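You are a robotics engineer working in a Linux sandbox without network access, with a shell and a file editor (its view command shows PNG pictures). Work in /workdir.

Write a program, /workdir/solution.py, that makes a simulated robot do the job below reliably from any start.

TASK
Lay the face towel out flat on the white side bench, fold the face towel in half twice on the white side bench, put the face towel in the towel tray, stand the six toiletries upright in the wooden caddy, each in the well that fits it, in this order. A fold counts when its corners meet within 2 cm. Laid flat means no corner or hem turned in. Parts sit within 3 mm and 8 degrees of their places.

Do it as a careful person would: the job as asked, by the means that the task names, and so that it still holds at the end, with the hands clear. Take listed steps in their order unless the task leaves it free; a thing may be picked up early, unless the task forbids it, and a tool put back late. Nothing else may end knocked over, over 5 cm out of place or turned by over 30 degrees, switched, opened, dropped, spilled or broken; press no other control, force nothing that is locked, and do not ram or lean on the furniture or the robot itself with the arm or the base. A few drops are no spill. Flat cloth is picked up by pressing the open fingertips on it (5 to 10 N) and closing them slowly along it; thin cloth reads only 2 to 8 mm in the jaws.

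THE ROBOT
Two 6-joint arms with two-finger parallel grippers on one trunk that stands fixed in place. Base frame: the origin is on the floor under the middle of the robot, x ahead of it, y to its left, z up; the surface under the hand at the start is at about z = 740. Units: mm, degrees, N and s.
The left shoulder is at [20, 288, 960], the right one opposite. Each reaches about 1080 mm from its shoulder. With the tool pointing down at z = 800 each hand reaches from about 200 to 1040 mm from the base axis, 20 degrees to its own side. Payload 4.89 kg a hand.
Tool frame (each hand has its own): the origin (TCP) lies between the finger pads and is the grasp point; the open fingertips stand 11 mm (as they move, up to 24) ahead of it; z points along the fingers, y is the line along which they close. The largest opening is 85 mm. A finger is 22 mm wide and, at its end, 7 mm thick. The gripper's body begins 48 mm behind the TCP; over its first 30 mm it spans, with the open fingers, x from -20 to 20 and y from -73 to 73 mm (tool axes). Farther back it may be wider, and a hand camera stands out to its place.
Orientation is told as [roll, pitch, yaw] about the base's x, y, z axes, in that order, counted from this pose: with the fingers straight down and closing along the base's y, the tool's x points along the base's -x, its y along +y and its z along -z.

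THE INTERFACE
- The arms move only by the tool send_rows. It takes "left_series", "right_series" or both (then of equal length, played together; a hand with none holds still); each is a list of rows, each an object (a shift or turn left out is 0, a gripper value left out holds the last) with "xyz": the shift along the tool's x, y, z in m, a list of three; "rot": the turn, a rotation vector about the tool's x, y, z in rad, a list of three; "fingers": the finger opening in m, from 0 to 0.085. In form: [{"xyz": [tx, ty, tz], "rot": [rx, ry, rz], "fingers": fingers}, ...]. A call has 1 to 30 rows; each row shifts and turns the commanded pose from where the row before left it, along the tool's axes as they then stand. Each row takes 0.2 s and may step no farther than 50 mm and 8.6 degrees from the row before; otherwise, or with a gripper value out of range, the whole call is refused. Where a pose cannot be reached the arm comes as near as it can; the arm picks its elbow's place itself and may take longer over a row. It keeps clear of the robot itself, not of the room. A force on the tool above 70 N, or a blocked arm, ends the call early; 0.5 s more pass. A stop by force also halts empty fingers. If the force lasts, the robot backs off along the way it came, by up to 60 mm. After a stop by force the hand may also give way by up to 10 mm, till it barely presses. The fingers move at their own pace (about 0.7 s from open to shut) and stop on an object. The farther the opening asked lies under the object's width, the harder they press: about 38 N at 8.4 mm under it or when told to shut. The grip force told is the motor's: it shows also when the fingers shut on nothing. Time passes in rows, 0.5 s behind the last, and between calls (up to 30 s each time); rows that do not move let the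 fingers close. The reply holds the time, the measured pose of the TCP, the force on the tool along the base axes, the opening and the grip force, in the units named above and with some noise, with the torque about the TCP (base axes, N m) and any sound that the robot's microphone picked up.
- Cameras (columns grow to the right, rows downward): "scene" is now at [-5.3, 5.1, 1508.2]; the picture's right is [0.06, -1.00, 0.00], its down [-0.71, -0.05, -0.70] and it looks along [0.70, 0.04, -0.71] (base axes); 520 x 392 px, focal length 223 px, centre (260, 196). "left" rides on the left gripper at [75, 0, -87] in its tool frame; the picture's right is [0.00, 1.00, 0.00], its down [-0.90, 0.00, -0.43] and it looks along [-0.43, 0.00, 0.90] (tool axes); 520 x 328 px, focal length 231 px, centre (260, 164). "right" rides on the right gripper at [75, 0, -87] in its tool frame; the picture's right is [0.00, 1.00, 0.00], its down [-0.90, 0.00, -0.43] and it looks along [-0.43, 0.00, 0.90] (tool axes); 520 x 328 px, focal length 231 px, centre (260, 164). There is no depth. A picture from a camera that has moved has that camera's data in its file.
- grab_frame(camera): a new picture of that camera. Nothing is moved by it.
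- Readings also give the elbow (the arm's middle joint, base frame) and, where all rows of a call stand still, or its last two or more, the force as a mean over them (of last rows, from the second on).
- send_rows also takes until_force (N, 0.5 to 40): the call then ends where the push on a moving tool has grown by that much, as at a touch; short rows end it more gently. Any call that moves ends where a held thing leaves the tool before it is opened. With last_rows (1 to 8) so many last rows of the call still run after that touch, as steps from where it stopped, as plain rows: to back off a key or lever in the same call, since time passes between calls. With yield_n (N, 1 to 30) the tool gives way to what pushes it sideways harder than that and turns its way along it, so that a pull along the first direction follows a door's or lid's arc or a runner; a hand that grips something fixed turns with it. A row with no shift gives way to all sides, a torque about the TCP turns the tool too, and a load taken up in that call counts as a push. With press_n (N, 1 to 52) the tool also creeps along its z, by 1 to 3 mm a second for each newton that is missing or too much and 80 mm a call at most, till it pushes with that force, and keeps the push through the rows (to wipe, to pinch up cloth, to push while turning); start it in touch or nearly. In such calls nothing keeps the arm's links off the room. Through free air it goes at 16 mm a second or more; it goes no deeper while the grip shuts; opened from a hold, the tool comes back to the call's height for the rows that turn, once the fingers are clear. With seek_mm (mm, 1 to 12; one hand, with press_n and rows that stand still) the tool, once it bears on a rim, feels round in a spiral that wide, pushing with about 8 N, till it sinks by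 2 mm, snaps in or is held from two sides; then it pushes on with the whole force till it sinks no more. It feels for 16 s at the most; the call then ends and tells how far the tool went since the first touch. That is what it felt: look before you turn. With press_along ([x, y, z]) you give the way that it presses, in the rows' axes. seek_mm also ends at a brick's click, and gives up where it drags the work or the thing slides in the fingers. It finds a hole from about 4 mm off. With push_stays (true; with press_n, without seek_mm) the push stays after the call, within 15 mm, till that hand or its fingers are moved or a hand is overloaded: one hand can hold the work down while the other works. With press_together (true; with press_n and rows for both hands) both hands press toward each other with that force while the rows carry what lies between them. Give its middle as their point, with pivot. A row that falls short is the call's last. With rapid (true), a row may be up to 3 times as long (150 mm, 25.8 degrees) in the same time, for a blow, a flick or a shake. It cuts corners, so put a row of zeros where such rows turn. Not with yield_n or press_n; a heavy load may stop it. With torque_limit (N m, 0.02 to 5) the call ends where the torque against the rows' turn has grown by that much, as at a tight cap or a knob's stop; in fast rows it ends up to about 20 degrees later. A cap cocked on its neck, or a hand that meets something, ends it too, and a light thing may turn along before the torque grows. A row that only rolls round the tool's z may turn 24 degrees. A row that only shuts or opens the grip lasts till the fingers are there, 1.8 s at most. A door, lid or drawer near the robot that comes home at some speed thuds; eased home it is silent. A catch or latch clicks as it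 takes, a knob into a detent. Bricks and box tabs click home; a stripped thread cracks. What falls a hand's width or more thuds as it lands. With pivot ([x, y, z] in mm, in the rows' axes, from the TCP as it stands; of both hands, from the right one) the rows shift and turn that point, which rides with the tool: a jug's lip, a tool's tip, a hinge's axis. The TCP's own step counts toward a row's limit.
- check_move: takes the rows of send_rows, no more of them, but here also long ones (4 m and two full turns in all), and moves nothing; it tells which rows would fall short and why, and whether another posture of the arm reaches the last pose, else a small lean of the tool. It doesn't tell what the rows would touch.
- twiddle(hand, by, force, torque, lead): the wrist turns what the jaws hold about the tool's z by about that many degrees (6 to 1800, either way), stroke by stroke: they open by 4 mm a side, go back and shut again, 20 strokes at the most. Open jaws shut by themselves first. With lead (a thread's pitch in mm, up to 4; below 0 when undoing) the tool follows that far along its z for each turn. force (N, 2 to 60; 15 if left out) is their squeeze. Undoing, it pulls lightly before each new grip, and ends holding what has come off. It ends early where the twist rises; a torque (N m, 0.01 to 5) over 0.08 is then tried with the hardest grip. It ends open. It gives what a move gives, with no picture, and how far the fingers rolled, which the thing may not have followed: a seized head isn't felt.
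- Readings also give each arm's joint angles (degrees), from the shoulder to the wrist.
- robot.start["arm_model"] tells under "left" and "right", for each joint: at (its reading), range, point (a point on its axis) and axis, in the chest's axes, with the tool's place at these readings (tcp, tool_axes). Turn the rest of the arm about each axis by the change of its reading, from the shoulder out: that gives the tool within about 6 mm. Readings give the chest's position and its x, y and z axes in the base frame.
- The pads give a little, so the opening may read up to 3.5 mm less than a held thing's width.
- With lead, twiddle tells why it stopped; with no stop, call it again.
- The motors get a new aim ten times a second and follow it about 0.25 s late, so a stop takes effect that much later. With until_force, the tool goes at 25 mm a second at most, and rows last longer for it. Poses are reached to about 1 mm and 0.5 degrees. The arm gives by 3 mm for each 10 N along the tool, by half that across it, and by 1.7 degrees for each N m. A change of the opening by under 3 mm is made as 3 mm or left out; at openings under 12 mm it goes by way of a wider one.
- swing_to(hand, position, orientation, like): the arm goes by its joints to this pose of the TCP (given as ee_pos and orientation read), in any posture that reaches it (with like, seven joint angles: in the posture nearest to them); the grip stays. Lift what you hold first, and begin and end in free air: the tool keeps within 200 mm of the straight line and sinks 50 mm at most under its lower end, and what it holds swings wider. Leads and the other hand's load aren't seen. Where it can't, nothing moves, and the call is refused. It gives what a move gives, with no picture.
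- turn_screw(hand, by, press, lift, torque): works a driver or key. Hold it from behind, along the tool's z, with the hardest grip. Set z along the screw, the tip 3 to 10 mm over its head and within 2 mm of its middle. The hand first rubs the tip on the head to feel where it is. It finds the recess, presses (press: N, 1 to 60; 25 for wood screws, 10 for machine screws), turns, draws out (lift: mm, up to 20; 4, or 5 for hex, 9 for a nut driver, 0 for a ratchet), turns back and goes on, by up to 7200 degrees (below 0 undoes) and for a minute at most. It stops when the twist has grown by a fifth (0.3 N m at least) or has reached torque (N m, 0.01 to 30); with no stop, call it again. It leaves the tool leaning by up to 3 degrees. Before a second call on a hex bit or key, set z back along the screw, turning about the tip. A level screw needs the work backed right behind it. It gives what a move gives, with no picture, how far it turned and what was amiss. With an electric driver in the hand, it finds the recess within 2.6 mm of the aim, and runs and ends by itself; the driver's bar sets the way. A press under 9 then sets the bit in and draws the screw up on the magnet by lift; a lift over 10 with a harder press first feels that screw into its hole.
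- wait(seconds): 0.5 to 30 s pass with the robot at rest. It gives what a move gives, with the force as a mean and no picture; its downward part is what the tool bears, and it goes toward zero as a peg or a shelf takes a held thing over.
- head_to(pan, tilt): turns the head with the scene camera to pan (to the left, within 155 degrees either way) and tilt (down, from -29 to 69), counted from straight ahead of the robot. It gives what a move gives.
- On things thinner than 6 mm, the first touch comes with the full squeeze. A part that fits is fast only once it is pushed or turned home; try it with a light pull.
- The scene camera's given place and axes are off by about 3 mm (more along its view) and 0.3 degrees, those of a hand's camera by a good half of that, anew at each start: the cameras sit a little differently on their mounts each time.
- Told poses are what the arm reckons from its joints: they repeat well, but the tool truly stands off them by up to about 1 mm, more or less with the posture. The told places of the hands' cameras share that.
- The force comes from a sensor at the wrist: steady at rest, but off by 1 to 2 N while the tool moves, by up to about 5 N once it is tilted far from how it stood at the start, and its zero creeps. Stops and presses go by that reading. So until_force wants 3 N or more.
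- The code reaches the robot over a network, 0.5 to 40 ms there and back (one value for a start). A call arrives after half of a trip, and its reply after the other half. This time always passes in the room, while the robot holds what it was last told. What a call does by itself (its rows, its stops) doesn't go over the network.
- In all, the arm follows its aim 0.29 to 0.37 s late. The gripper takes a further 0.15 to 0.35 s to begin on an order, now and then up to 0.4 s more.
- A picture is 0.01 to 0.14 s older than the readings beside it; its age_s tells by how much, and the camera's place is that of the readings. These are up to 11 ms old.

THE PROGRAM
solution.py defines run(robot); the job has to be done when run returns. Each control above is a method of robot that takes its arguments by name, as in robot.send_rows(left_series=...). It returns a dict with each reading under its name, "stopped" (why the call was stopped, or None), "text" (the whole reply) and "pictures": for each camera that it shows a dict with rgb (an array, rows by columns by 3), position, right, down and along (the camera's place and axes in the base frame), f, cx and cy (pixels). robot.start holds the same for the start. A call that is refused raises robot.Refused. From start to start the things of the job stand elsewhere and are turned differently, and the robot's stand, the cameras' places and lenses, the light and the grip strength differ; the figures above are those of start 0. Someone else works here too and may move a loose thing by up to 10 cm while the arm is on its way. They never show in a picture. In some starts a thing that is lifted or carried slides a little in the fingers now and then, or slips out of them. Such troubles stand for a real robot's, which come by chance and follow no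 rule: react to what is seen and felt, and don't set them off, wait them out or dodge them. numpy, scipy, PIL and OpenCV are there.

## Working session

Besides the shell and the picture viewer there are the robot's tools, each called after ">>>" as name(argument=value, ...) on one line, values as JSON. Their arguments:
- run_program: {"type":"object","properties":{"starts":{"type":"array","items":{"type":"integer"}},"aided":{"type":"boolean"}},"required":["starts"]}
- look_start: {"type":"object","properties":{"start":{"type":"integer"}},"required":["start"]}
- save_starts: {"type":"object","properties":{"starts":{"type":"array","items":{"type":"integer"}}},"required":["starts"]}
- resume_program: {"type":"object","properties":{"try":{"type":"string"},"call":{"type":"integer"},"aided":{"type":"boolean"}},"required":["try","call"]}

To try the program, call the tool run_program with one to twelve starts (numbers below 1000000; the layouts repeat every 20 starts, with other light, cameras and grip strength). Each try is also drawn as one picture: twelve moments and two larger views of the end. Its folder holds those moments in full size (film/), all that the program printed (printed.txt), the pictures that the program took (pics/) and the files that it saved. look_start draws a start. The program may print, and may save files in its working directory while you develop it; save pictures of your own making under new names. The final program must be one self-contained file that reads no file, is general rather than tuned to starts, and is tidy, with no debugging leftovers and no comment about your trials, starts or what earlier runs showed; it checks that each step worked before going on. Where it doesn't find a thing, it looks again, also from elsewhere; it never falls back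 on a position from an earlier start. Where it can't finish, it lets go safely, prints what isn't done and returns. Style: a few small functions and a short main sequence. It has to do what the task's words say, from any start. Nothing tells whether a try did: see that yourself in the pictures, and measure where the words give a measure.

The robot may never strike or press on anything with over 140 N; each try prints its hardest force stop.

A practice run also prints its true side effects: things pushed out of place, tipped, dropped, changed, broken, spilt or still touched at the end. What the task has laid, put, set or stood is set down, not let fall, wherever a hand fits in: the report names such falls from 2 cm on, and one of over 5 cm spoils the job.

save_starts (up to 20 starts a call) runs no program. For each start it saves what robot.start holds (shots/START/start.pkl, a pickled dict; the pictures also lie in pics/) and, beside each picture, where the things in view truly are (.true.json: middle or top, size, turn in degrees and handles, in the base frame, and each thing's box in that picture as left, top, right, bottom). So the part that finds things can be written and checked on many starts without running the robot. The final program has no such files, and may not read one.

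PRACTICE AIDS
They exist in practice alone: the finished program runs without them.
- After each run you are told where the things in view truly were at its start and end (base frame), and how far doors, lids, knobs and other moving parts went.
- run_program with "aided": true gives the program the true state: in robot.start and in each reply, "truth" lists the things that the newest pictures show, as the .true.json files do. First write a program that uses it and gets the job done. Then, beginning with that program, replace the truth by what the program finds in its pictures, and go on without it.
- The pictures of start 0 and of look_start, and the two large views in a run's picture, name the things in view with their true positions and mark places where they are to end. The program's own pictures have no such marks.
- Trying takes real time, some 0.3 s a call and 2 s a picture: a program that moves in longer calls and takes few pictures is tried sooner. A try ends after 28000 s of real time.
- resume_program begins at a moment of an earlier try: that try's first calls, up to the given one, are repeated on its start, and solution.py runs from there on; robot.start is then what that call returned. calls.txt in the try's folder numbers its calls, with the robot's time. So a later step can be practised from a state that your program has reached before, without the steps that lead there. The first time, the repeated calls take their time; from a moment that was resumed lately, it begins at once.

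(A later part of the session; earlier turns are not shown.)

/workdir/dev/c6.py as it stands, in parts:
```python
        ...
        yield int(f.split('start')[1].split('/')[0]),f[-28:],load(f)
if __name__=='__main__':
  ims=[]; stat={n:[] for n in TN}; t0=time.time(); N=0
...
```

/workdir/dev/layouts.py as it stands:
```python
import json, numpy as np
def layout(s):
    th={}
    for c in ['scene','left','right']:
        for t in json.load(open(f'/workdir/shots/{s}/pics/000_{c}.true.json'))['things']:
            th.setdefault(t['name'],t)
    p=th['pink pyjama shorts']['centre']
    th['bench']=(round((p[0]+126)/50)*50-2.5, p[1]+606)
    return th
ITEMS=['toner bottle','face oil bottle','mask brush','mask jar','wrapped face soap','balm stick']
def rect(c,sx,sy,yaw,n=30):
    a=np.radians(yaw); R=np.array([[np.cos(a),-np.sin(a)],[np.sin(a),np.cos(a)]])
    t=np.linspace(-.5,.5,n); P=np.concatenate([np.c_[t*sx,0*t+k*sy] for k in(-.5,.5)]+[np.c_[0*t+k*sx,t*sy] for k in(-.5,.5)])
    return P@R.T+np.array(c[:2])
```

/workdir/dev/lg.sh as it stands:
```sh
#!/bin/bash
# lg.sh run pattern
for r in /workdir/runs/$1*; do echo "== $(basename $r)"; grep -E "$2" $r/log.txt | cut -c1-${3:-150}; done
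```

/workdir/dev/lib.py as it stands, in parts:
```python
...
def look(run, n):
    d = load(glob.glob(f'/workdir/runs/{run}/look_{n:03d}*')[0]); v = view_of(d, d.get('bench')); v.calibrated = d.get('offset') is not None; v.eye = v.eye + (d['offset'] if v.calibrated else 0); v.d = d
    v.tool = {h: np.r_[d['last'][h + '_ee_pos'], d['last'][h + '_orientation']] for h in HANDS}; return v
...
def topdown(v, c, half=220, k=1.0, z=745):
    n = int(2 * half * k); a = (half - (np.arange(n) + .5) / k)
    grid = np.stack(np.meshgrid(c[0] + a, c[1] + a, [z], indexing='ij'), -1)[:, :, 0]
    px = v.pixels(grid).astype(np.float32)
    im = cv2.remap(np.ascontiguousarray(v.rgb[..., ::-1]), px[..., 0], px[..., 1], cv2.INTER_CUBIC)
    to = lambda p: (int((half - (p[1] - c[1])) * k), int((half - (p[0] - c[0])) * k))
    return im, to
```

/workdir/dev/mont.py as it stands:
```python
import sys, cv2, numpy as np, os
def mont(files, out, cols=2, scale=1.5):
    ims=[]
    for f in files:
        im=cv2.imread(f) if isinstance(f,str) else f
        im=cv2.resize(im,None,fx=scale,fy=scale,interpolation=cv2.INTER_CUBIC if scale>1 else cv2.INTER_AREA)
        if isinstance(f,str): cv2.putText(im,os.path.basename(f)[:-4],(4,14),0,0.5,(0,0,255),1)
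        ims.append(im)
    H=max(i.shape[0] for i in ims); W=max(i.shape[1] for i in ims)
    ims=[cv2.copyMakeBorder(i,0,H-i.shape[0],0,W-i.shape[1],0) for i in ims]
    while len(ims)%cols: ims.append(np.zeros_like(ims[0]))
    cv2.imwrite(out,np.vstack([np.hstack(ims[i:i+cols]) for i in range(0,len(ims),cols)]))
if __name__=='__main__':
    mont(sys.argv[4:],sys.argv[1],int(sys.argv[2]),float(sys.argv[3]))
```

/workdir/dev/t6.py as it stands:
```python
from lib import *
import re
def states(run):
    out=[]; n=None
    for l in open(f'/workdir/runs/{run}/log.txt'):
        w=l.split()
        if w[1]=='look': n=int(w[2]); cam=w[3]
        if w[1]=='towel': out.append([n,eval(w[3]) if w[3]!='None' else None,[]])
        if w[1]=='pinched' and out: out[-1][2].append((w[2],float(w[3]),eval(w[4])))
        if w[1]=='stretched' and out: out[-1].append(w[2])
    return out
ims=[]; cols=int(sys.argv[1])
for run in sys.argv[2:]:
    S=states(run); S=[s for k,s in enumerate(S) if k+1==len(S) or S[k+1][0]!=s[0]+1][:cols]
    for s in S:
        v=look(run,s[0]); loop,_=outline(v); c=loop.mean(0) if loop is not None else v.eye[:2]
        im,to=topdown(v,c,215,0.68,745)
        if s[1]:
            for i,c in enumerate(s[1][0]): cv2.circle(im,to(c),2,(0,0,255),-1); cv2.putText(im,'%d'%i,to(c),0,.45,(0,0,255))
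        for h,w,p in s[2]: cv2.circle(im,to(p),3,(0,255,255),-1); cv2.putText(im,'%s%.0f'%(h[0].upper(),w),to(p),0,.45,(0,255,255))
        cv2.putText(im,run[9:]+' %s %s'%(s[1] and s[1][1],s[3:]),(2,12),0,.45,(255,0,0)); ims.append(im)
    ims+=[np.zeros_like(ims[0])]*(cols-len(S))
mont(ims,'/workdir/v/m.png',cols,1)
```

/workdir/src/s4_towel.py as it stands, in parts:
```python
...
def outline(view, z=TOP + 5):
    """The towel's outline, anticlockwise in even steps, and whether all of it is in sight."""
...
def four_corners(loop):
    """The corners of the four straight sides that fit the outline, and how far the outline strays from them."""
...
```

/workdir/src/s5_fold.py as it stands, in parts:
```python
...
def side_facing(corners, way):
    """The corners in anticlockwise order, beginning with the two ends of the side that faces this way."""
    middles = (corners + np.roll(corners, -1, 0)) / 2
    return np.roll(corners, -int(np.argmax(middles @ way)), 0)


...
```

>>> run_program(starts=[0,1,2,5,12,14,17,19], aided=true)

```text
start 0: the program ran to its end; ended at 179 s after 100 calls; force stops 0; side effects: none; picture: runs/015_start0/film.png
truly, at the start (base frame, mm): face towel middle [755.0, 33.0, 764.0], its own corners [[835.0, 60.0, 752.0], [758.0, 10.0, 743.0], [824.0, 15.0, 755.0], [662.0, 151.0, 743.0]], 22% lying open; towel tray top [813.0, 336.0, 744.0], turned -90.0 degrees; wooden caddy middle [914.0, -158.0, 751.0], turned 141.0 degrees; toner bottle middle [694.0, -362.0, 782.0], turned 114.0 degrees; face oil bottle middle [873.0, -344.0, 777.0], turned 35.0 degrees; mask brush middle [637.0, -190.0, 779.0], turned -2.0 degrees; mask jar middle [715.0, -221.0, 758.0], turned -31.0 degrees; wrapped face soap middle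 [618.0, -365.0, 759.0], turned 55.0 degrees; balm stick middle [608.0, -255.0, 767.0], turned 39.0 degrees; pink pyjama shorts middle [671.0, -566.0, 781.0], its own corners (two of the hem, then the upper outer ends) [[627.0, -551.0, 745.0], [635.0, -662.0, 746.0], [748.0, -666.0, 745.0], [770.0, -537.0, 747.0]], the middle of its top edge [699.0, -632.0, 745.0], 17% lying open; washing basket middle [675.0, -586.0, 780.0], turned -90.0 degrees
truly, at the end (base frame, mm): face towel middle [810.0, 364.0, 764.0], its own corners [[725.0, 404.0, 752.0], [741.0, 278.0, 743.0], [752.0, 281.0, 749.0], [755.0, 263.0, 756.0]], 30% lying open; white side bench top [798.0, 40.0, 740.0], turned 90.0 degrees; towel tray top [896.0, 419.0, 744.0], turned -59.0 degrees; wooden caddy middle [914.0, -158.0, 751.0], turned 141.0 degrees; toner bottle middle [694.0, -362.0, 782.0], turned 114.0 degrees; face oil bottle middle [873.0, -344.0, 777.0], turned 35.0 degrees; mask brush middle [637.0, -190.0, 779.0], turned -2.0 degrees; mask jar middle [715.0, -221.0, 758.0], turned -31.0 degrees; light switch rocker middle [1036.0, 350.0, 1143.0], turned to 7.0 degrees (shut -7.0, open 7.0); towel tray middle [896.0, 419.0, 751.0], turned -59.0 degrees; door lever middle [1072.0, 711.0, 1021.0], turned to -0.0 degrees (shut 0.0, open 40.0)
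truly, parts that move: light switch rocker turns from -7 (shut) to 7 (open) degrees: 7 at the start, 7 to 7 on the way, 7 at the end; door lever turns from 0 (shut) to 40 (open) degrees: -0 at the start, -0 to -0 on the way, -0 at the end

start 1: the program ran to its end; ended at 206 s after 121 calls; force stops 0; side effects: none; picture: runs/015_start1/film.png
truly, at the start (base frame, mm): face towel middle [647.0, -55.0, 763.0], its own corners [[729.0, 26.0, 744.0], [657.0, -91.0, 743.0], [708.0, -101.0, 743.0], [542.0, 57.0, 744.0]], 24% lying open; towel tray top [763.0, 239.0, 744.0], turned -86.0 degrees; wooden caddy middle [826.0, -278.0, 751.0], turned -109.0 degrees; toner bottle middle [567.0, -400.0, 782.0], turned -86.0 degrees; face oil bottle middle [489.0, -520.0, 777.0], turned 83.0 degrees; mask brush middle [531.0, -474.0, 779.0], turned 2.0 degrees; mask jar middle [691.0, -459.0, 758.0], turned -110.0 degrees; wrapped face soap middle [611.0, -318.0, 759.0], turned -40.0 degrees; balm stick middle [578.0, -456.0, 767.0], turned 165.0 degrees; pink pyjama shorts middle [571.0, -666.0, 781.0], its own corners (two of the hem, then the upper outer ends) [[527.0, -651.0, 745.0], [535.0, -762.0, 746.0], [648.0, -766.0, 745.0], [671.0, -637.0, 747.0]], the middle of its top edge [600.0, -732.0, 745.0], 17% lying open; washing basket middle [575.0, -686.0, 780.0], turned -90.0 degrees; towel tray middle [763.0, 239.0, 751.0], turned -86.0 degrees; light switch rocker middle [935.0, 250.0, 1143.0], turned to 7.0 degrees (shut -7.0, open 7.0)
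truly, at the end (base frame, mm): face towel middle [767.0, 227.0, 756.0], its own corners [[709.0, 130.0, 754.0], [715.0, 126.0, 765.0], [685.0, 272.0, 747.0], [699.0, 128.0, 748.0]], 32% lying open; white side bench top [698.0, -60.0, 740.0], turned 90.0 degrees; towel tray top [763.0, 239.0, 744.0], turned -86.0 degrees; wooden caddy middle [850.0, -285.0, 751.0], turned -117.0 degrees; toner bottle middle [567.0, -400.0, 782.0], turned -86.0 degrees; mask jar middle [691.0, -459.0, 758.0], turned -110.0 degrees; wrapped face soap middle [611.0, -318.0, 759.0], turned -40.0 degrees; towel tray middle [763.0, 239.0, 751.0], turned -86.0 degrees; door lever middle [972.0, 612.0, 1021.0], turned to -0.0 degrees (shut 0.0, open 40.0)
truly, parts that move: light switch rocker turns from -7 (shut) to 7 (open) degrees: 7 at the start, 7 to 7 on the way, 7 at the end; door lever turns from 0 (shut) to 40 (open) degrees: -0 at the start, -0 to -0 on the way, -0 at the end

start 2: the program ran to its end; ended at 211 s after 114 calls; force stops 0; side effects: none; picture: runs/015_start2/film.png
truly, at the start (base frame, mm): face towel middle [673.0, 178.0, 763.0], its own corners [[779.0, 213.0, 745.0], [672.0, 140.0, 742.0], [728.0, 100.0, 743.0], [589.0, 313.0, 743.0]], 25% lying open; white side bench top [748.0, 140.0, 740.0], turned 90.0 degrees; towel tray top [778.0, 455.0, 744.0], turned -93.0 degrees; wooden caddy middle [822.0, -114.0, 751.0], turned -1.0 degrees; toner bottle middle [638.0, -86.0, 782.0], turned 65.0 degrees; face oil bottle middle [556.0, -306.0, 777.0], turned 68.0 degrees; mask brush middle [609.0, -277.0, 779.0], turned -56.0 degrees; mask jar middle [659.0, -193.0, 758.0], turned -21.0 degrees; wrapped face soap middle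 [884.0, -232.0, 759.0], turned -162.0 degrees; balm stick middle [538.0, -173.0, 767.0], turned 66.0 degrees; pink pyjama shorts middle [621.0, -466.0, 781.0], its own corners (two of the hem, then the upper outer ends) [[577.0, -451.0, 745.0], [585.0, -562.0, 746.0], [698.0, -566.0, 745.0], [720.0, -437.0, 747.0]], the middle of its top edge [649.0, -532.0, 745.0], 17% lying open; towel tray middle [778.0, 455.0, 751.0], turned -93.0 degrees; washing basket middle [625.0, -486.0, 780.0], turned -90.0 degrees
truly, at the end (base frame, mm): face towel middle [775.0, 439.0, 756.0], its own corners [[679.0, 368.0, 747.0], [690.0, 390.0, 760.0], [707.0, 379.0, 759.0], [687.0, 372.0, 754.0]], 28% lying open; white side bench top [748.0, 140.0, 740.0], turned 90.0 degrees; towel tray top [778.0, 455.0, 744.0], turned -93.0 degrees; wooden caddy middle [822.0, -114.0, 751.0], turned -1.0 degrees; toner bottle middle [638.0, -86.0, 782.0], turned 65.0 degrees; mask jar middle [659.0, -193.0, 758.0], turned -21.0 degrees; wrapped face soap middle [884.0, -232.0, 759.0], turned -162.0 degrees; balm stick middle [538.0, -173.0, 767.0], turned 66.0 degrees; light switch rocker middle [986.0, 450.0, 1143.0], turned to 7.0 degrees (shut -7.0, open 7.0); towel tray middle [778.0, 455.0, 751.0], turned -93.0 degrees
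truly, parts that move: brown carton left wall turns from 90 (shut) to 0 (open) degrees: 2 at the start, 2 to 2 on the way, 2 at the end; brown carton left bottom flap turns from 90 (shut) to 0 (open) degrees: 0 at the start, 0 to 0 on the way, 0 at the end; light switch rocker turns from -7 (shut) to 7 (open) degrees: 7 at the start, 7 to 7 on the way, 7 at the end

start 5: the program ran to its end; ended at 170 s after 91 calls; force stops 0; side effects: none; picture: runs/015_start5/film.png
truly, at the start (base frame, mm): face towel middle [722.0, 146.0, 764.0], its own corners [[765.0, 256.0, 743.0], [738.0, 124.0, 742.0], [797.0, 161.0, 753.0], [582.0, 192.0, 743.0]], 23% lying open; white side bench top [797.0, 90.0, 740.0], turned 90.0 degrees; towel tray top [852.0, 427.0, 744.0], turned -95.0 degrees; wooden caddy middle [861.0, -177.0, 751.0], turned 47.0 degrees; toner bottle middle [629.0, -190.0, 782.0], turned 90.0 degrees; face oil bottle middle [668.0, -247.0, 777.0], turned -163.0 degrees; mask brush middle [893.0, -328.0, 779.0], turned 154.0 degrees; mask jar middle [729.0, -344.0, 758.0], turned 43.0 degrees; wrapped face soap middle [604.0, -323.0, 759.0], turned 164.0 degrees; balm stick middle [618.0, -380.0, 767.0], turned 48.0 degrees; pink pyjama shorts middle [671.0, -516.0, 781.0], its own corners (two of the hem, then the upper outer ends) [[627.0, -501.0, 745.0], [635.0, -612.0, 746.0], [748.0, -616.0, 745.0], [770.0, -487.0, 747.0]], the middle of its top edge [699.0, -582.0, 745.0], 17% lying open; washing basket middle [675.0, -536.0, 780.0], turned -90.0 degrees
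truly, at the end (base frame, mm): face towel middle [840.0, 405.0, 759.0], its own corners [[763.0, 327.0, 778.0], [762.0, 323.0, 774.0], [751.0, 316.0, 772.0], [771.0, 514.0, 748.0]], 32% lying open; white side bench top [797.0, 90.0, 740.0], turned 90.0 degrees; towel tray top [852.0, 427.0, 744.0], turned -95.0 degrees; wooden caddy middle [861.0, -177.0, 751.0], turned 47.0 degrees; face oil bottle middle [668.0, -247.0, 777.0], turned -163.0 degrees; mask brush middle [893.0, -328.0, 779.0], turned 154.0 degrees; light switch rocker middle [1036.0, 400.0, 1143.0], turned to 7.0 degrees (shut -7.0, open 7.0); towel tray middle [852.0, 427.0, 751.0], turned -95.0 degrees; door lever middle [1072.0, 761.0, 1021.0], turned to -0.0 degrees (shut 0.0, open 40.0)
truly, parts that move: brown carton left wall turns from 90 (shut) to 0 (open) degrees: 2 at the start, 2 to 2 on the way, 2 at the end; brown carton left bottom flap turns from 90 (shut) to 0 (open) degrees: 0 at the start, 0 to 0 on the way, 0 at the end; door lever turns from 0 (shut) to 40 (open) degrees: -0 at the start, -0 to -0 on the way, -0 at the end; light switch rocker turns from -7 (shut) to 7 (open) degrees: 7 at the start, 7 to 7 on the way, 7 at the end

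start 12: the program ran to its end; ended at 170 s after 92 calls; force stops 0; side effects: none; picture: runs/015_start12/film.png
truly, at the start (base frame, mm): face towel middle [768.0, 145.0, 763.0], its own corners [[858.0, 218.0, 745.0], [775.0, 111.0, 744.0], [831.0, 105.0, 747.0], [665.0, 258.0, 743.0]], 23% lying open; white side bench top [797.0, 90.0, 740.0], turned 90.0 degrees; towel tray top [847.0, 381.0, 744.0], turned -87.0 degrees; wooden caddy middle [830.0, -196.0, 751.0], turned -175.0 degrees; toner bottle middle [594.0, -240.0, 782.0], turned -134.0 degrees; face oil bottle middle [736.0, -307.0, 777.0], turned 25.0 degrees; mask brush middle [659.0, -232.0, 779.0], turned -125.0 degrees; mask jar middle [869.0, -315.0, 758.0], turned 54.0 degrees; wrapped face soap middle [647.0, -148.0, 759.0], turned 82.0 degrees; balm stick middle [642.0, -359.0, 767.0], turned 41.0 degrees; towel tray middle [847.0, 381.0, 751.0], turned -87.0 degrees; pink pyjama shorts middle [671.0, -516.0, 781.0], its own corners (two of the hem, then the upper outer ends) [[627.0, -501.0, 745.0], [635.0, -612.0, 746.0], [748.0, -616.0, 745.0], [770.0, -487.0, 747.0]], the middle of its top edge [699.0, -582.0, 745.0], 17% lying open; washing basket middle [675.0, -536.0, 780.0], turned -90.0 degrees
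truly, at the end (base frame, mm): face towel middle [846.0, 363.0, 757.0], its own corners [[764.0, 293.0, 758.0], [755.0, 285.0, 749.0], [775.0, 279.0, 747.0], [790.0, 307.0, 769.0]], 29% lying open; white side bench top [797.0, 90.0, 740.0], turned 90.0 degrees; towel tray top [847.0, 381.0, 744.0], turned -87.0 degrees; wooden caddy middle [830.0, -196.0, 751.0], turned -175.0 degrees; toner bottle middle [594.0, -240.0, 782.0], turned -134.0 degrees; face oil bottle middle [736.0, -307.0, 777.0], turned 25.0 degrees; mask jar middle [869.0, -315.0, 758.0], turned 54.0 degrees; wrapped face soap middle [647.0, -148.0, 759.0], turned 82.0 degrees; light switch rocker middle [1036.0, 400.0, 1143.0], turned to 7.0 degrees (shut -7.0, open 7.0); towel tray middle [847.0, 381.0, 751.0], turned -87.0 degrees
truly, parts that move: brown carton left wall turns from 90 (shut) to 0 (open) degrees: 2 at the start, 2 to 2 on the way, 2 at the end; brown carton left bottom flap turns from 90 (shut) to 0 (open) degrees: 0 at the start, 0 to 0 on the way, 0 at the end; light switch rocker turns from -7 (shut) to 7 (open) degrees: 7 at the start, 7 to 7 on the way, 7 at the end

start 14: the program ran to its end; ended at 234 s after 129 calls; force stops 0; side effects: none; picture: runs/015_start14/film.png
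truly, at the start (base frame, mm): face towel middle [817.0, 45.0, 764.0], its own corners [[901.0, 66.0, 746.0], [819.0, 18.0, 743.0], [881.0, 18.0, 759.0], [727.0, 167.0, 743.0]], 22% lying open; white side bench top [797.0, 40.0, 740.0], turned 90.0 degrees; towel tray top [816.0, 366.0, 744.0], turned -89.0 degrees; wooden caddy middle [895.0, -218.0, 751.0], turned -80.0 degrees; toner bottle middle [762.0, -244.0, 782.0], turned -100.0 degrees; face oil bottle middle [771.0, -169.0, 777.0], turned -4.0 degrees; mask brush middle [729.0, -384.0, 779.0], turned -158.0 degrees; mask jar middle [701.0, -299.0, 758.0], turned -179.0 degrees; wrapped face soap middle [619.0, -339.0, 759.0], turned 43.0 degrees; balm stick middle [617.0, -215.0, 767.0], turned 120.0 degrees; pink pyjama shorts middle [671.0, -566.0, 781.0], its own corners (two of the hem, then the upper outer ends) [[627.0, -551.0, 745.0], [635.0, -662.0, 746.0], [748.0, -666.0, 745.0], [771.0, -537.0, 747.0]], the middle of its top edge [699.0, -632.0, 745.0], 17% lying open; washing basket middle [675.0, -586.0, 780.0], turned -90.0 degrees; towel tray middle [816.0, 366.0, 751.0], turned -89.0 degrees
truly, at the end (base frame, mm): face towel middle [817.0, 350.0, 756.0], its own corners [[736.0, 295.0, 764.0], [759.0, 254.0, 747.0], [740.0, 268.0, 747.0], [743.0, 278.0, 755.0]], 28% lying open; white side bench top [797.0, 40.0, 740.0], turned 90.0 degrees; towel tray top [800.0, 353.0, 744.0], turned -93.0 degrees; wooden caddy middle [895.0, -218.0, 751.0], turned -80.0 degrees; toner bottle middle [762.0, -244.0, 782.0], turned -100.0 degrees; face oil bottle middle [771.0, -169.0, 777.0], turned -4.0 degrees; mask brush middle [729.0, -384.0, 779.0], turned -158.0 degrees; mask jar middle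 [701.0, -299.0, 758.0], turned -179.0 degrees; balm stick middle [617.0, -215.0, 767.0], turned 120.0 degrees; light switch rocker middle [1035.0, 350.0, 1143.0], turned to 7.0 degrees (shut -7.0, open 7.0); towel tray middle [800.0, 353.0, 751.0], turned -93.0 degrees; door lever middle [1072.0, 712.0, 1021.0], turned to -0.0 degrees (shut 0.0, open 40.0)
truly, parts that move: light switch rocker turns from -7 (shut) to 7 (open) degrees: 7 at the start, 7 to 7 on the way, 7 at the end; door lever turns from 0 (shut) to 40 (open) degrees: -0 at the start, -0 to -0 on the way, -0 at the end

start 17: the program ran to its end; ended at 176 s after 98 calls; force stops 0; side effects: none; picture: runs/015_start17/film.png
truly, at the start (base frame, mm): face towel middle [743.0, 132.0, 764.0], its own corners [[825.0, 162.0, 745.0], [747.0, 110.0, 743.0], [808.0, 108.0, 769.0], [649.0, 248.0, 744.0]], 22% lying open; white side bench top [797.0, 90.0, 740.0], turned 90.0 degrees; towel tray top [814.0, 394.0, 744.0], turned -64.0 degrees; wooden caddy middle [903.0, -137.0, 751.0], turned -150.0 degrees; toner bottle middle [677.0, -150.0, 782.0], turned -148.0 degrees; face oil bottle middle [659.0, -361.0, 777.0], turned 102.0 degrees; mask brush middle [598.0, -128.0, 779.0], turned 133.0 degrees; mask jar middle [724.0, -230.0, 758.0], turned -33.0 degrees; wrapped face soap middle [610.0, -227.0, 759.0], turned -50.0 degrees; balm stick middle [856.0, -289.0, 767.0], turned 136.0 degrees; towel tray middle [814.0, 394.0, 751.0], turned -64.0 degrees; pink pyjama shorts middle [671.0, -516.0, 781.0], its own corners (two of the hem, then the upper outer ends) [[627.0, -501.0, 745.0], [635.0, -612.0, 746.0], [748.0, -616.0, 745.0], [770.0, -487.0, 747.0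]], the middle of its top edge [699.0, -582.0, 745.0], 17% lying open; washing basket middle [675.0, -536.0, 780.0], turned -90.0 degrees
truly, at the end (base frame, mm): face towel middle [814.0, 398.0, 757.0], its own corners [[706.0, 476.0, 747.0], [803.0, 284.0, 765.0], [786.0, 284.0, 756.0], [775.0, 280.0, 747.0]], 33% lying open; white side bench top [797.0, 90.0, 740.0], turned 90.0 degrees; towel tray top [815.0, 411.0, 744.0], turned -64.0 degrees; wooden caddy middle [910.0, -143.0, 751.0], turned -154.0 degrees; toner bottle middle [677.0, -150.0, 782.0], turned -148.0 degrees; mask brush middle [598.0, -128.0, 779.0], turned 133.0 degrees; mask jar middle [724.0, -230.0, 758.0], turned -33.0 degrees; wrapped face soap middle [610.0, -227.0, 759.0], turned -50.0 degrees; balm stick middle [856.0, -289.0, 767.0], turned 136.0 degrees; light switch rocker middle [1036.0, 400.0, 1143.0], turned to 7.0 degrees (shut -7.0, open 7.0); towel tray middle [815.0, 411.0, 751.0], turned -64.0 degrees; door lever middle [1072.0, 761.0, 1021.0], turned to -0.0 degrees (shut 0.0, open 40.0)
truly, parts that move: brown carton left wall turns from 90 (shut) to 0 (open) degrees: 2 at the start, 2 to 2 on the way, 2 at the end; brown carton left bottom flap turns from 90 (shut) to 0 (open) degrees: 0 at the start, 0 to 0 on the way, 0 at the end; light switch rocker turns from -7 (shut) to 7 (open) degrees: 7 at the start, 7 to 7 on the way, 7 at the end; door lever turns from 0 (shut) to 40 (open) degrees: -0 at the start, -0 to -0 on the way, -0 at the end

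start 19: the program ran to its end; ended at 225 s after 126 calls; force stops 0; side effects: none; picture: runs/015_start19/film.png
truly, at the start (base frame, mm): face towel middle [765.0, 71.0, 765.0], its own corners [[869.0, 120.0, 744.0], [766.0, 39.0, 743.0], [812.0, 10.0, 749.0], [678.0, 178.0, 770.0]], 23% lying open; white side bench top [747.0, 40.0, 740.0], turned 90.0 degrees; towel tray top [777.0, 300.0, 744.0], turned -85.0 degrees; wooden caddy middle [828.0, -260.0, 751.0], turned -90.0 degrees; toner bottle middle [782.0, -404.0, 782.0], turned 18.0 degrees; face oil bottle middle [663.0, -301.0, 777.0], turned -178.0 degrees; mask brush middle [933.0, -290.0, 779.0], turned -51.0 degrees; mask jar middle [571.0, -351.0, 758.0], turned -107.0 degrees; wrapped face soap middle [714.0, -168.0, 759.0], turned -97.0 degrees; balm stick middle [564.0, -221.0, 767.0], turned -25.0 degrees; towel tray middle [777.0, 300.0, 751.0], turned -85.0 degrees; pink pyjama shorts middle [621.0, -566.0, 781.0], its own corners (two of the hem, then the upper outer ends) [[577.0, -551.0, 745.0], [585.0, -662.0, 746.0], [698.0, -666.0, 745.0], [721.0, -537.0, 747.0]], the middle of its top edge [649.0, -632.0, 745.0], 17% lying open; washing basket middle [625.0, -586.0, 780.0], turned -90.0 degrees
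truly, at the end (base frame, mm): face towel middle [780.0, 321.0, 757.0], its own corners [[715.0, 229.0, 747.0], [713.0, 244.0, 753.0], [711.0, 238.0, 759.0], [705.0, 252.0, 765.0]], 26% lying open; white side bench top [747.0, 40.0, 740.0], turned 90.0 degrees; towel tray top [776.0, 330.0, 744.0], turned -85.0 degrees; wooden caddy middle [828.0, -260.0, 751.0], turned -90.0 degrees; toner bottle middle [782.0, -404.0, 782.0], turned 18.0 degrees; face oil bottle middle [663.0, -301.0, 777.0], turned -178.0 degrees; mask brush middle [933.0, -290.0, 779.0], turned -51.0 degrees; mask jar middle [571.0, -351.0, 758.0], turned -107.0 degrees; wrapped face soap middle [714.0, -168.0, 759.0], turned -97.0 degrees; balm stick middle [564.0, -221.0, 767.0], turned -25.0 degrees; light switch rocker middle [985.0, 350.0, 1143.0], turned to 7.0 degrees (shut -7.0, open 7.0); towel tray middle [776.0, 330.0, 751.0], turned -85.0 degrees
truly, parts that move: light switch rocker turns from -7 (shut) to 7 (open) degrees: 7 at the start, 7 to 7 on the way, 7 at the end
```

```bash
cd /workdir/dev; cat > t7.py <<'E'
from lib import *
import itertools
src=open('t6.py').read(); exec(src[src.index('import re'):src.index('ims=[]')])
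def last_states(run):
    S=states(run); return [s for k,s in enumerate(S) if k+1==len(S) or S[k+1][0]!=s[0]+1]
if __name__=='__main__':
  ims=[]; cols=4
  for run in sys.argv[1:]:
    S=last_states(run); print(run,[(s[1][1],*s[3:]) for s in S[:-3]],[[p[1] for p in s[2]] for s in S])
    for s in S[-4:]:
        v=look(run,s[0]); loop,_=outline(v); c=loop.mean(0)
        C=np.array(s[1][0]); 
        im,to=topdown(v,c,180,0.75,745)
        for i,c in enumerate(C): cv2.circle(im,to(c),2,(0,0,255),-1); cv2.putText(im,'%d'%i,to(c),0,.45,(0,0,255))
        for h,w,p in s[2]: cv2.circle(im,to(p),3,(0,255,255),-1); cv2.putText(im,'%s%.0f'%(h[0].upper(),w),to(p),0,.45,(0,255,255))
        cv2.putText(im,run[9:]+' %s %s'%(s[1] and s[1][1],s[3:]),(2,12),0,.45,(255,0,0)); ims.append(im)
    for s in S[-4:-1]: print('   ',str(s[1][0]).replace(' ',''))
  n=len(ims)//4; h=(n+1)//2
  mont(ims,'/workdir/v/m.png',8 if n>4 else 4,0.9 if n>4 else 1.3)
E
python3 t7.py 015_start{0,1,2,5,12,14,17,19}; ./lg.sh 015 'move [^N]' 120 | grep -v ==
```

```text
015_start0 [(0.22, '272'), (0.82, '279'), (0.99,)] [[3.8, 7.7], [4.9, 6.3], [3.8, 4.5], [4.5], [4.5], []]
    [[566,270,745],[567,-46,743],[883,-46,752],[854,252,773]]
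    [[563,269,743],[560,-46,743],[571,-41,749],[560,265,748]]
    [[530,105,704],[560,-44,743],[571,-39,749],[569,-61,758]]
015_start1 [(0.24,), (0.23, '305'), (0.73,), (0.74, '312'), (1,)] [[0.0], [3.5, 3.1], [4.9, 0.0], [4.5, 4.9], [4.5, 2.8], [4.5], [8.0], []]
    [[773,-215,756],[769,99,743],[453,90,743],[464,-226,743]]
    [[474,-224,749],[452,87,759],[448,91,743],[463,-224,743]]
    [[475,-223,749],[473,-230,757],[413,-51,719],[464,-224,743]]
015_start2 [(0.25, '314'), (0.52, '281'), (0.97, '295'), (1,)] [[4.3, 4.3], [4.0, 4.7], [4.0, 4.3], [4.0, 3.7], [8.4], [9.6], []]
    [[533,-12,743],[530,305,745],[848,307,746],[848,-8,749]]
    [[526,-12,743],[532,304,745],[546,292,754],[535,-9,759]]
    [[525,-20,743],[521,-8,760],[535,-17,755],[533,-18,750]]
015_start5 [(0.23, '284'), (0.9, '289'), (1,)] [[6.4, 4.8], [4.0, 4.0], [4.4, 3.6], [4.0], [7.2], []]
    [[904,275,746],[896,-39,753],[581,-33,743],[591,283,743]]
    [[591,280,749],[589,-29,750],[577,-33,743],[591,282,743]]
    [[589,-26,755],[589,-30,749],[578,-35,743],[549,159,743]]
015_start12 [(0.23, '261'), (0.71, '294'), (1,)] [[4.3, 3.1], [4.0, 4.0], [4.0, 4.0], [8.7], [10.5], []]
    [[898,229,744],[892,-83,752],[577,-83,743],[582,235,745]]
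    [[560,229,743],[560,-76,747],[581,-84,743],[582,230,743]]
    [[560,-93,755],[559,-90,744],[579,-98,743],[586,-85,765]]
015_start14 [(0.22, '314'), (0.68,), (0.68, '185'), (0.9, '292'), (1,)] [[7.7, 10.8], [4.4], [5.5, 3.3], [5.5, 5.3], [8.4, 4.4], [9.2], [10.8], []]
    [[592,225,743],[597,-92,743],[907,-87,756],[909,226,743]]
    [[589,224,743],[582,-93,743],[574,-85,747],[588,217,761]]
    [[574,-87,763],[584,-106,743],[567,-97,743],[573,-100,751]]
015_start17 [(0.22, '258'), (0.94, '300'), (1,)] [[4.8, 8.8], [4.3, 4.8], [6.8, 5.5], [4.8], [8.4], []]
    [[580,250,743],[897,247,747],[893,-68,751],[577,-64,743]]
    [[578,249,743],[588,249,753],[587,-61,754],[575,-65,743]]
    [[534,138,742],[596,-73,754],[586,-66,749],[575,-71,743]]
015_start19 [(0.24, '283'), (0.65, '294'), (0.93, '308'), (1,)] [[7.0, 3.5], [3.8, 4.8], [3.5, 3.8], [3.8, 4.8], [8.0], [12.2], []]
    [[535,-132,744],[845,-126,757],[844,186,743],[534,187,743]]
    [[536,-133,743],[536,-127,750],[534,183,759],[533,185,743]]
    [[536,-145,743],[536,-139,749],[533,-149,755],[534,-133,761]]
54/190 move stopped in row 14 (left hand): the force on the tool changed by as much as was asked; the commanded pose now
92/297 move stopped in row 5 (left hand): the force on the tool changed by as much as was asked; the commanded pose now 
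42/115 move stopped in row 13 (left hand): the force on the tool changed by as much as was asked; the commanded pose now
82/272 move stopped in row 5 (left hand): the force on the tool changed by as much as was asked; the commanded pose now 
107/344 move stopped in row 4 (right hand): the force on the tool changed by as much as was asked; the commanded pose no
143/423 move stopped in row 5 (left hand): the force on the tool changed by as much as was asked; the commanded pose now
47/149 move stopped in row 12 (left hand): the force on the tool changed by as much as was asked; the commanded pose now
87/289 move stopped in row 5 (left hand): the force on the tool changed by as much as was asked; the commanded pose now 
61/191 move stopped in row 15 (left hand): the force on the tool changed by as much as was asked; the commanded pose now
101/321 move stopped in row 5 (left hand): the force on the tool changed by as much as was asked; the commanded pose now
136/408 move stopped in row 4 (left hand): the force on the tool changed by as much as was asked; the commanded pose now
84/290 move stopped in row 4 (right hand): the force on the tool changed by as much as was asked; the commanded pose now
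121/384 move stopped in row 4 (left hand): the force on the tool changed by as much as was asked; the commanded pose now
43/119 move stopped in row 16 (left hand): the force on the tool changed by as much as was asked; the commanded pose now
81/274 move stopped in row 4 (right hand): the force on the tool changed by as much as was asked; the commanded pose now
```

View /workdir/v/m.png

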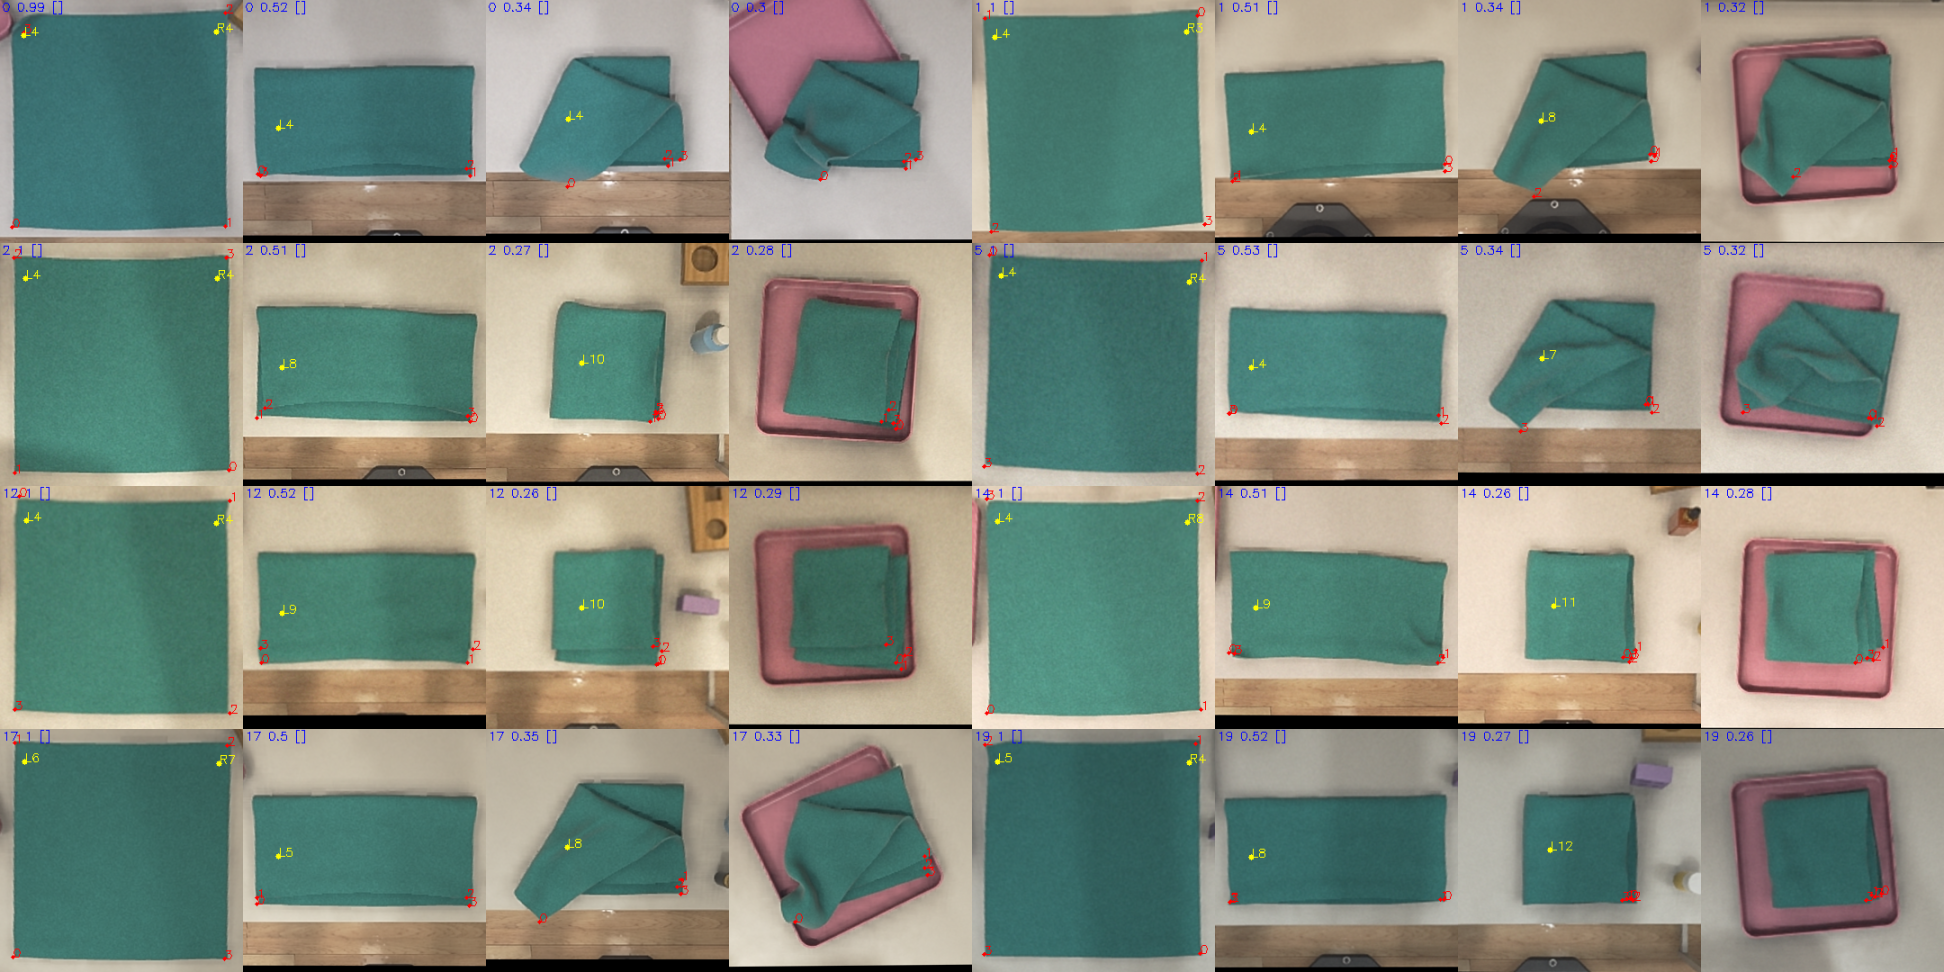

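```bash
cd /workdir/dev; cat > t8.py <<'E'
from t7 import *
for run in sys.argv[1:]:
    S=last_states(run); a,b=S[-4],S[-3]
    v=look(run,a[0]); c,_=four_corners(outline(v)[0]); T=np.array(a[1][0]); B=np.array(b[1][0])
    c=side_facing(c,[1,0]); idx=[np.argmin(np.linalg.norm(T[:,:2]-p,axis=1)) for p in c]
    print(run[9:],'est-true',str((c-T[idx,:2]).round().astype(int).tolist()).replace(' ',''),'z',T[idx[:2],2],'over R,L',B[idx[3],0]-B[idx[0],0],B[idx[2],0]-B[idx[1],0],'nearmoved',B[idx[3],0]-T[idx[3],0],B[idx[2],0]-T[idx[2],0],
      'pinch',[(h[0],w,round(T[idx[h=='left'],0]-p[0]),p[2]) for h,w,p in a[2]],'| f2',[(w,p[2]) for h,w,p in b[2]],'| st',[(w,p[2]) for h,w,p in S[-2][2]])
E
python3 t8.py 015_start{0,1,2,5,12,14,17,19}; grep -n -A22 'flat? \[31' ../runs/015_start12/log.txt | tail -14 | cut -c1-170
```

```text
0 est-true [[2,-3],[25,17],[-7,-1],[-2,-1]] z [752 773] over R,L -11 3 nearmoved -7 -3 pinch [('l', 3.8, 4, 768), ('r', 4.5, 28, 768)] | f2 [(4.5, 770)] | st [(4.5, 774)]
1 est-true [[5,1],[1,2],[-1,3],[-4,2]] z [756 743] over R,L -11 -4 nearmoved -1 -5 pinch [('l', 4.5, 28, 767), ('r', 2.8, 24, 768)] | f2 [(4.5, 770)] | st [(8.0, 772)]
2 est-true [[-3,-3],[0,-2],[2,2],[-4,0]] z [749 746] over R,L -9 -14 nearmoved -7 2 pinch [('r', 4.0, 31, 768), ('l', 3.7, 30, 768)] | f2 [(8.4, 770)] | st [(9.6, 776)]
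5 est-true [[-3,1],[0,-2],[-1,1],[-2,3]] z [753 746] over R,L -12 0 nearmoved -4 0 pinch [('r', 4.4, 31, 768), ('l', 3.6, 30, 768)] | f2 [(4.0, 772)] | st [(7.2, 774)]
12 est-true [[-3,4],[-5,5],[-6,2],[-2,2]] z [752 744] over R,L 21 22 nearmoved 4 0 pinch [('r', 4.0, 33, 768), ('l', 4.0, 36, 767)] | f2 [(8.7, 770)] | st [(10.5, 775)]
14 est-true [[-3,0],[-4,0],[-6,-3],[-6,2]] z [756 743] over R,L 8 1 nearmoved -15 -3 pinch [('r', 8.4, 32, 768), ('l', 4.4, 33, 768)] | f2 [(9.2, 770)] | st [(10.8, 775)]
17 est-true [[2,-4],[1,1],[-5,1],[-2,-3]] z [751 747] over R,L -12 -10 nearmoved -2 -2 pinch [('r', 6.8, 27, 768), ('l', 5.5, 28, 768)] | f2 [(4.8, 770)] | st [(8.4, 771)]
19 est-true [[3,-5],[4,-4],[-5,4],[-7,-3]] z [757 743] over R,L 0 -1 nearmoved 1 -1 pinch [('r', 3.8, 27, 768), ('l', 4.8, 25, 768)] | f2 [(8.0, 771)] | st [(12.2, 776)]
104-112/348 pinched left 4.0 [862,218,767,0.10,-0.20,-90.9] [2.0,0.00,4.9] None
105-116/364 move None l[608,221,779,0.00,0.00,-90.6] r[608,-64.6,779,0.00,0.00,-89.7] l[-0.78,0.24,-2.0] r[-0.72,-0.46,-1.0]
106-119/372 move None l[571,221,897,0.00,0.00,-90.6] r[571,-64.6,898,-0.20,0.20,-89.5] l[0.20,0.18,0.50] r[-0.00,-0.02,0.20]
107-122/375 move None l[703,77.8,1090,0.00,10.0,0.00] r[703,-242,1090,0.00,10.0,0.00] l[1.6,-0.48,-1.3] r[0.89,1.3,-0.60]
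108-123/376 look 15 left
109-123/376 towel True ([[560,229,743],[560,-76,747],[581,-84,743],[582,230,743]],0.52,757)
110-123/377 look 16 right
111-123/377 strip [[565,-78.6],[721,-87.2],[723,235],[559,232]] [156,322,164,311] 5.4
112-126/378 move None r[500,-450,1000,0.00,0.00,0.00] r[-0.20,0.00,0.00]
113-126/378 travel 53.3 1
114-128/380 move None l[633,219,831,0.00,0.00,0.42] l[0.20,1.1,0.00]
115-129/382 move None l[633,219,771,0.00,0.00,0.42] l[0.10,-0.32,0.30]
116-132/391 pinched left 8.7 [634,198,770,-0.10,-0.30,0.50] [0.70,1.3,6.4] None
117-136/404 move None l[635,-48.4,786,0.00,0.00,0.42] l[0.74,-0.96,-2.7]
```

```bash
cd /workdir/dev; cat > t9.py <<'E'
from t7 import *
ims=[]
for run in sys.argv[1:]:
    S=last_states(run); a=S[-4]; T=np.array(a[1][0]); k=np.argmax(T[:,0]-T[:,1])
    v=look(run,a[0]+1); im,to=topdown(v,T[k]+[-30,30,0],70,2.2,745); cv2.circle(im,to(T[k]),2,(0,0,255),-1); ims.append(im)
mont(ims,'/workdir/v/m.png',4,1)
E
python3 t9.py 015_start{1,5,14,19}; grep -B22 'flat? \[31' ../runs/015_start19/log.txt | grep -E 'pinched|move|stre' | cut -c1-190
```

```text
115/355 move None l[547,95.1,930,0.00,0.00,0.31] r[840,-356,930,0.00,0.00,1.7] l[0.19,1.1,0.30] r[0.05,0.20,-0.20]
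117/357 move None l[547,-125,842,0.00,0.00,0.31] l[-0.65,-1.1,1.1]
118/358 move None l[547,-125,782,0.00,0.00,0.31] l[-0.25,-0.26,-0.56]
122/368 pinched left 3.5 [546,-105,768,-0.40,-0.10,0.40] [-0.40,-2.0,6.3] None
124/374 move None r[839,-116,842,0.00,0.00,1.7] r[-0.15,0.10,-0.36]
125/377 move None r[839,-116,782,0.00,0.00,1.7] r[0.45,0.10,0.24]
129/387 pinched right 3.8 [839,-96.0,767,0.40,-0.10,1.6] [-0.20,-0.70,6.4] None
133/400 move None l[618,174,1095,-0.00,-0.00,-90.0] r[618,-111,1095,0.00,-0.00,-90.0] l[-0.00,0.18,-1.9] r[0.50,0.73,-2.9]
136/408 move stopped in row 4 (left hand): the force on the tool changed by as much as was asked; the commanded pose now lies on the row's line, as far along as the tool got l[618,189,1095,0
136/408 stretched 308 [0.00,-2.7,0.20] [0.00,2.8,-0.40] 3.2 3.8
140/423 move None l[816,184,774,0.00,0.00,-90.0] r[816,-120,774,0.00,0.00,-89.8] l[0.50,1.8,0.27] r[-2.0,-1.1,-0.33]
143/429 move None l[854,187,894,0.00,0.20,-90.0] r[852,-122,893,-0.10,-0.20,-89.7] l[0.10,-0.30,-0.30] r[0.40,-0.10,-0.60]
147/432 move None l[718,31.8,1090,0.00,10.0,0.00] r[718,-288,1090,0.00,10.0,0.00] l[-0.99,-0.54,-0.70] r[-0.69,0.46,1.4]
149/436 move None l[699,25.1,1130,0.00,6.0,0.00] r[726,-295,1130,0.00,10.0,0.00] l[0.23,0.09,0.80] r[0.23,-0.81,-0.40]
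```

View /workdir/v/m.png

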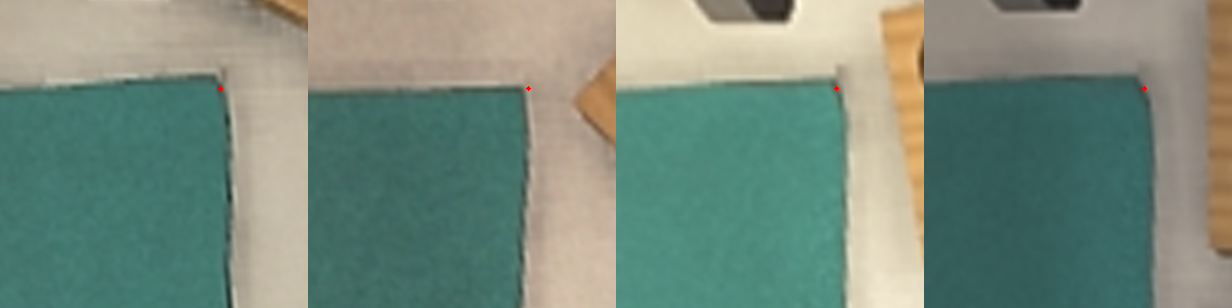

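```bash
cd /workdir/dev; cat > t10.py <<'E'
from t7 import *
ims=[]
for run in sys.argv[1:]:
    S=last_states(run); s=int(run.split('start')[1])%20; L=layout(s)
    print(run,[l[:-1] for l in open(f'/workdir/runs/{run}/log.txt') if 'place' in l])
    for a in S[:5]:
        v=look(run,a[0]); im,to=topdown(v,[L['bench'][0],L['bench'][1]+20],330,0.5,745)
        for h,w,p in a[2]: cv2.circle(im,to(p),3,(0,255,255),-1); cv2.putText(im,'%s%.0f'%(h[0].upper(),w),to(p),0,.45,(0,255,255))
        cv2.putText(im,run[9:]+' %s %s'%(a[1] and a[1][1],a[3:]),(2,12),0,.45,(255,0,0)); ims.append(im[30:300])
mont(ims,'/workdir/v/m.png',5,1)
E
python3 t10.py 015_start{0,1,14,2}
```

```text
015_start0 ['15/23 place 1.1 [712,105]']
015_start1 ['7/14 place 13.2 [614,-61.5]']
015_start14 ['5/10 place 23.2 [734,67.6]']
015_start2 ['11/17 place 37.3 [671,142]']
```

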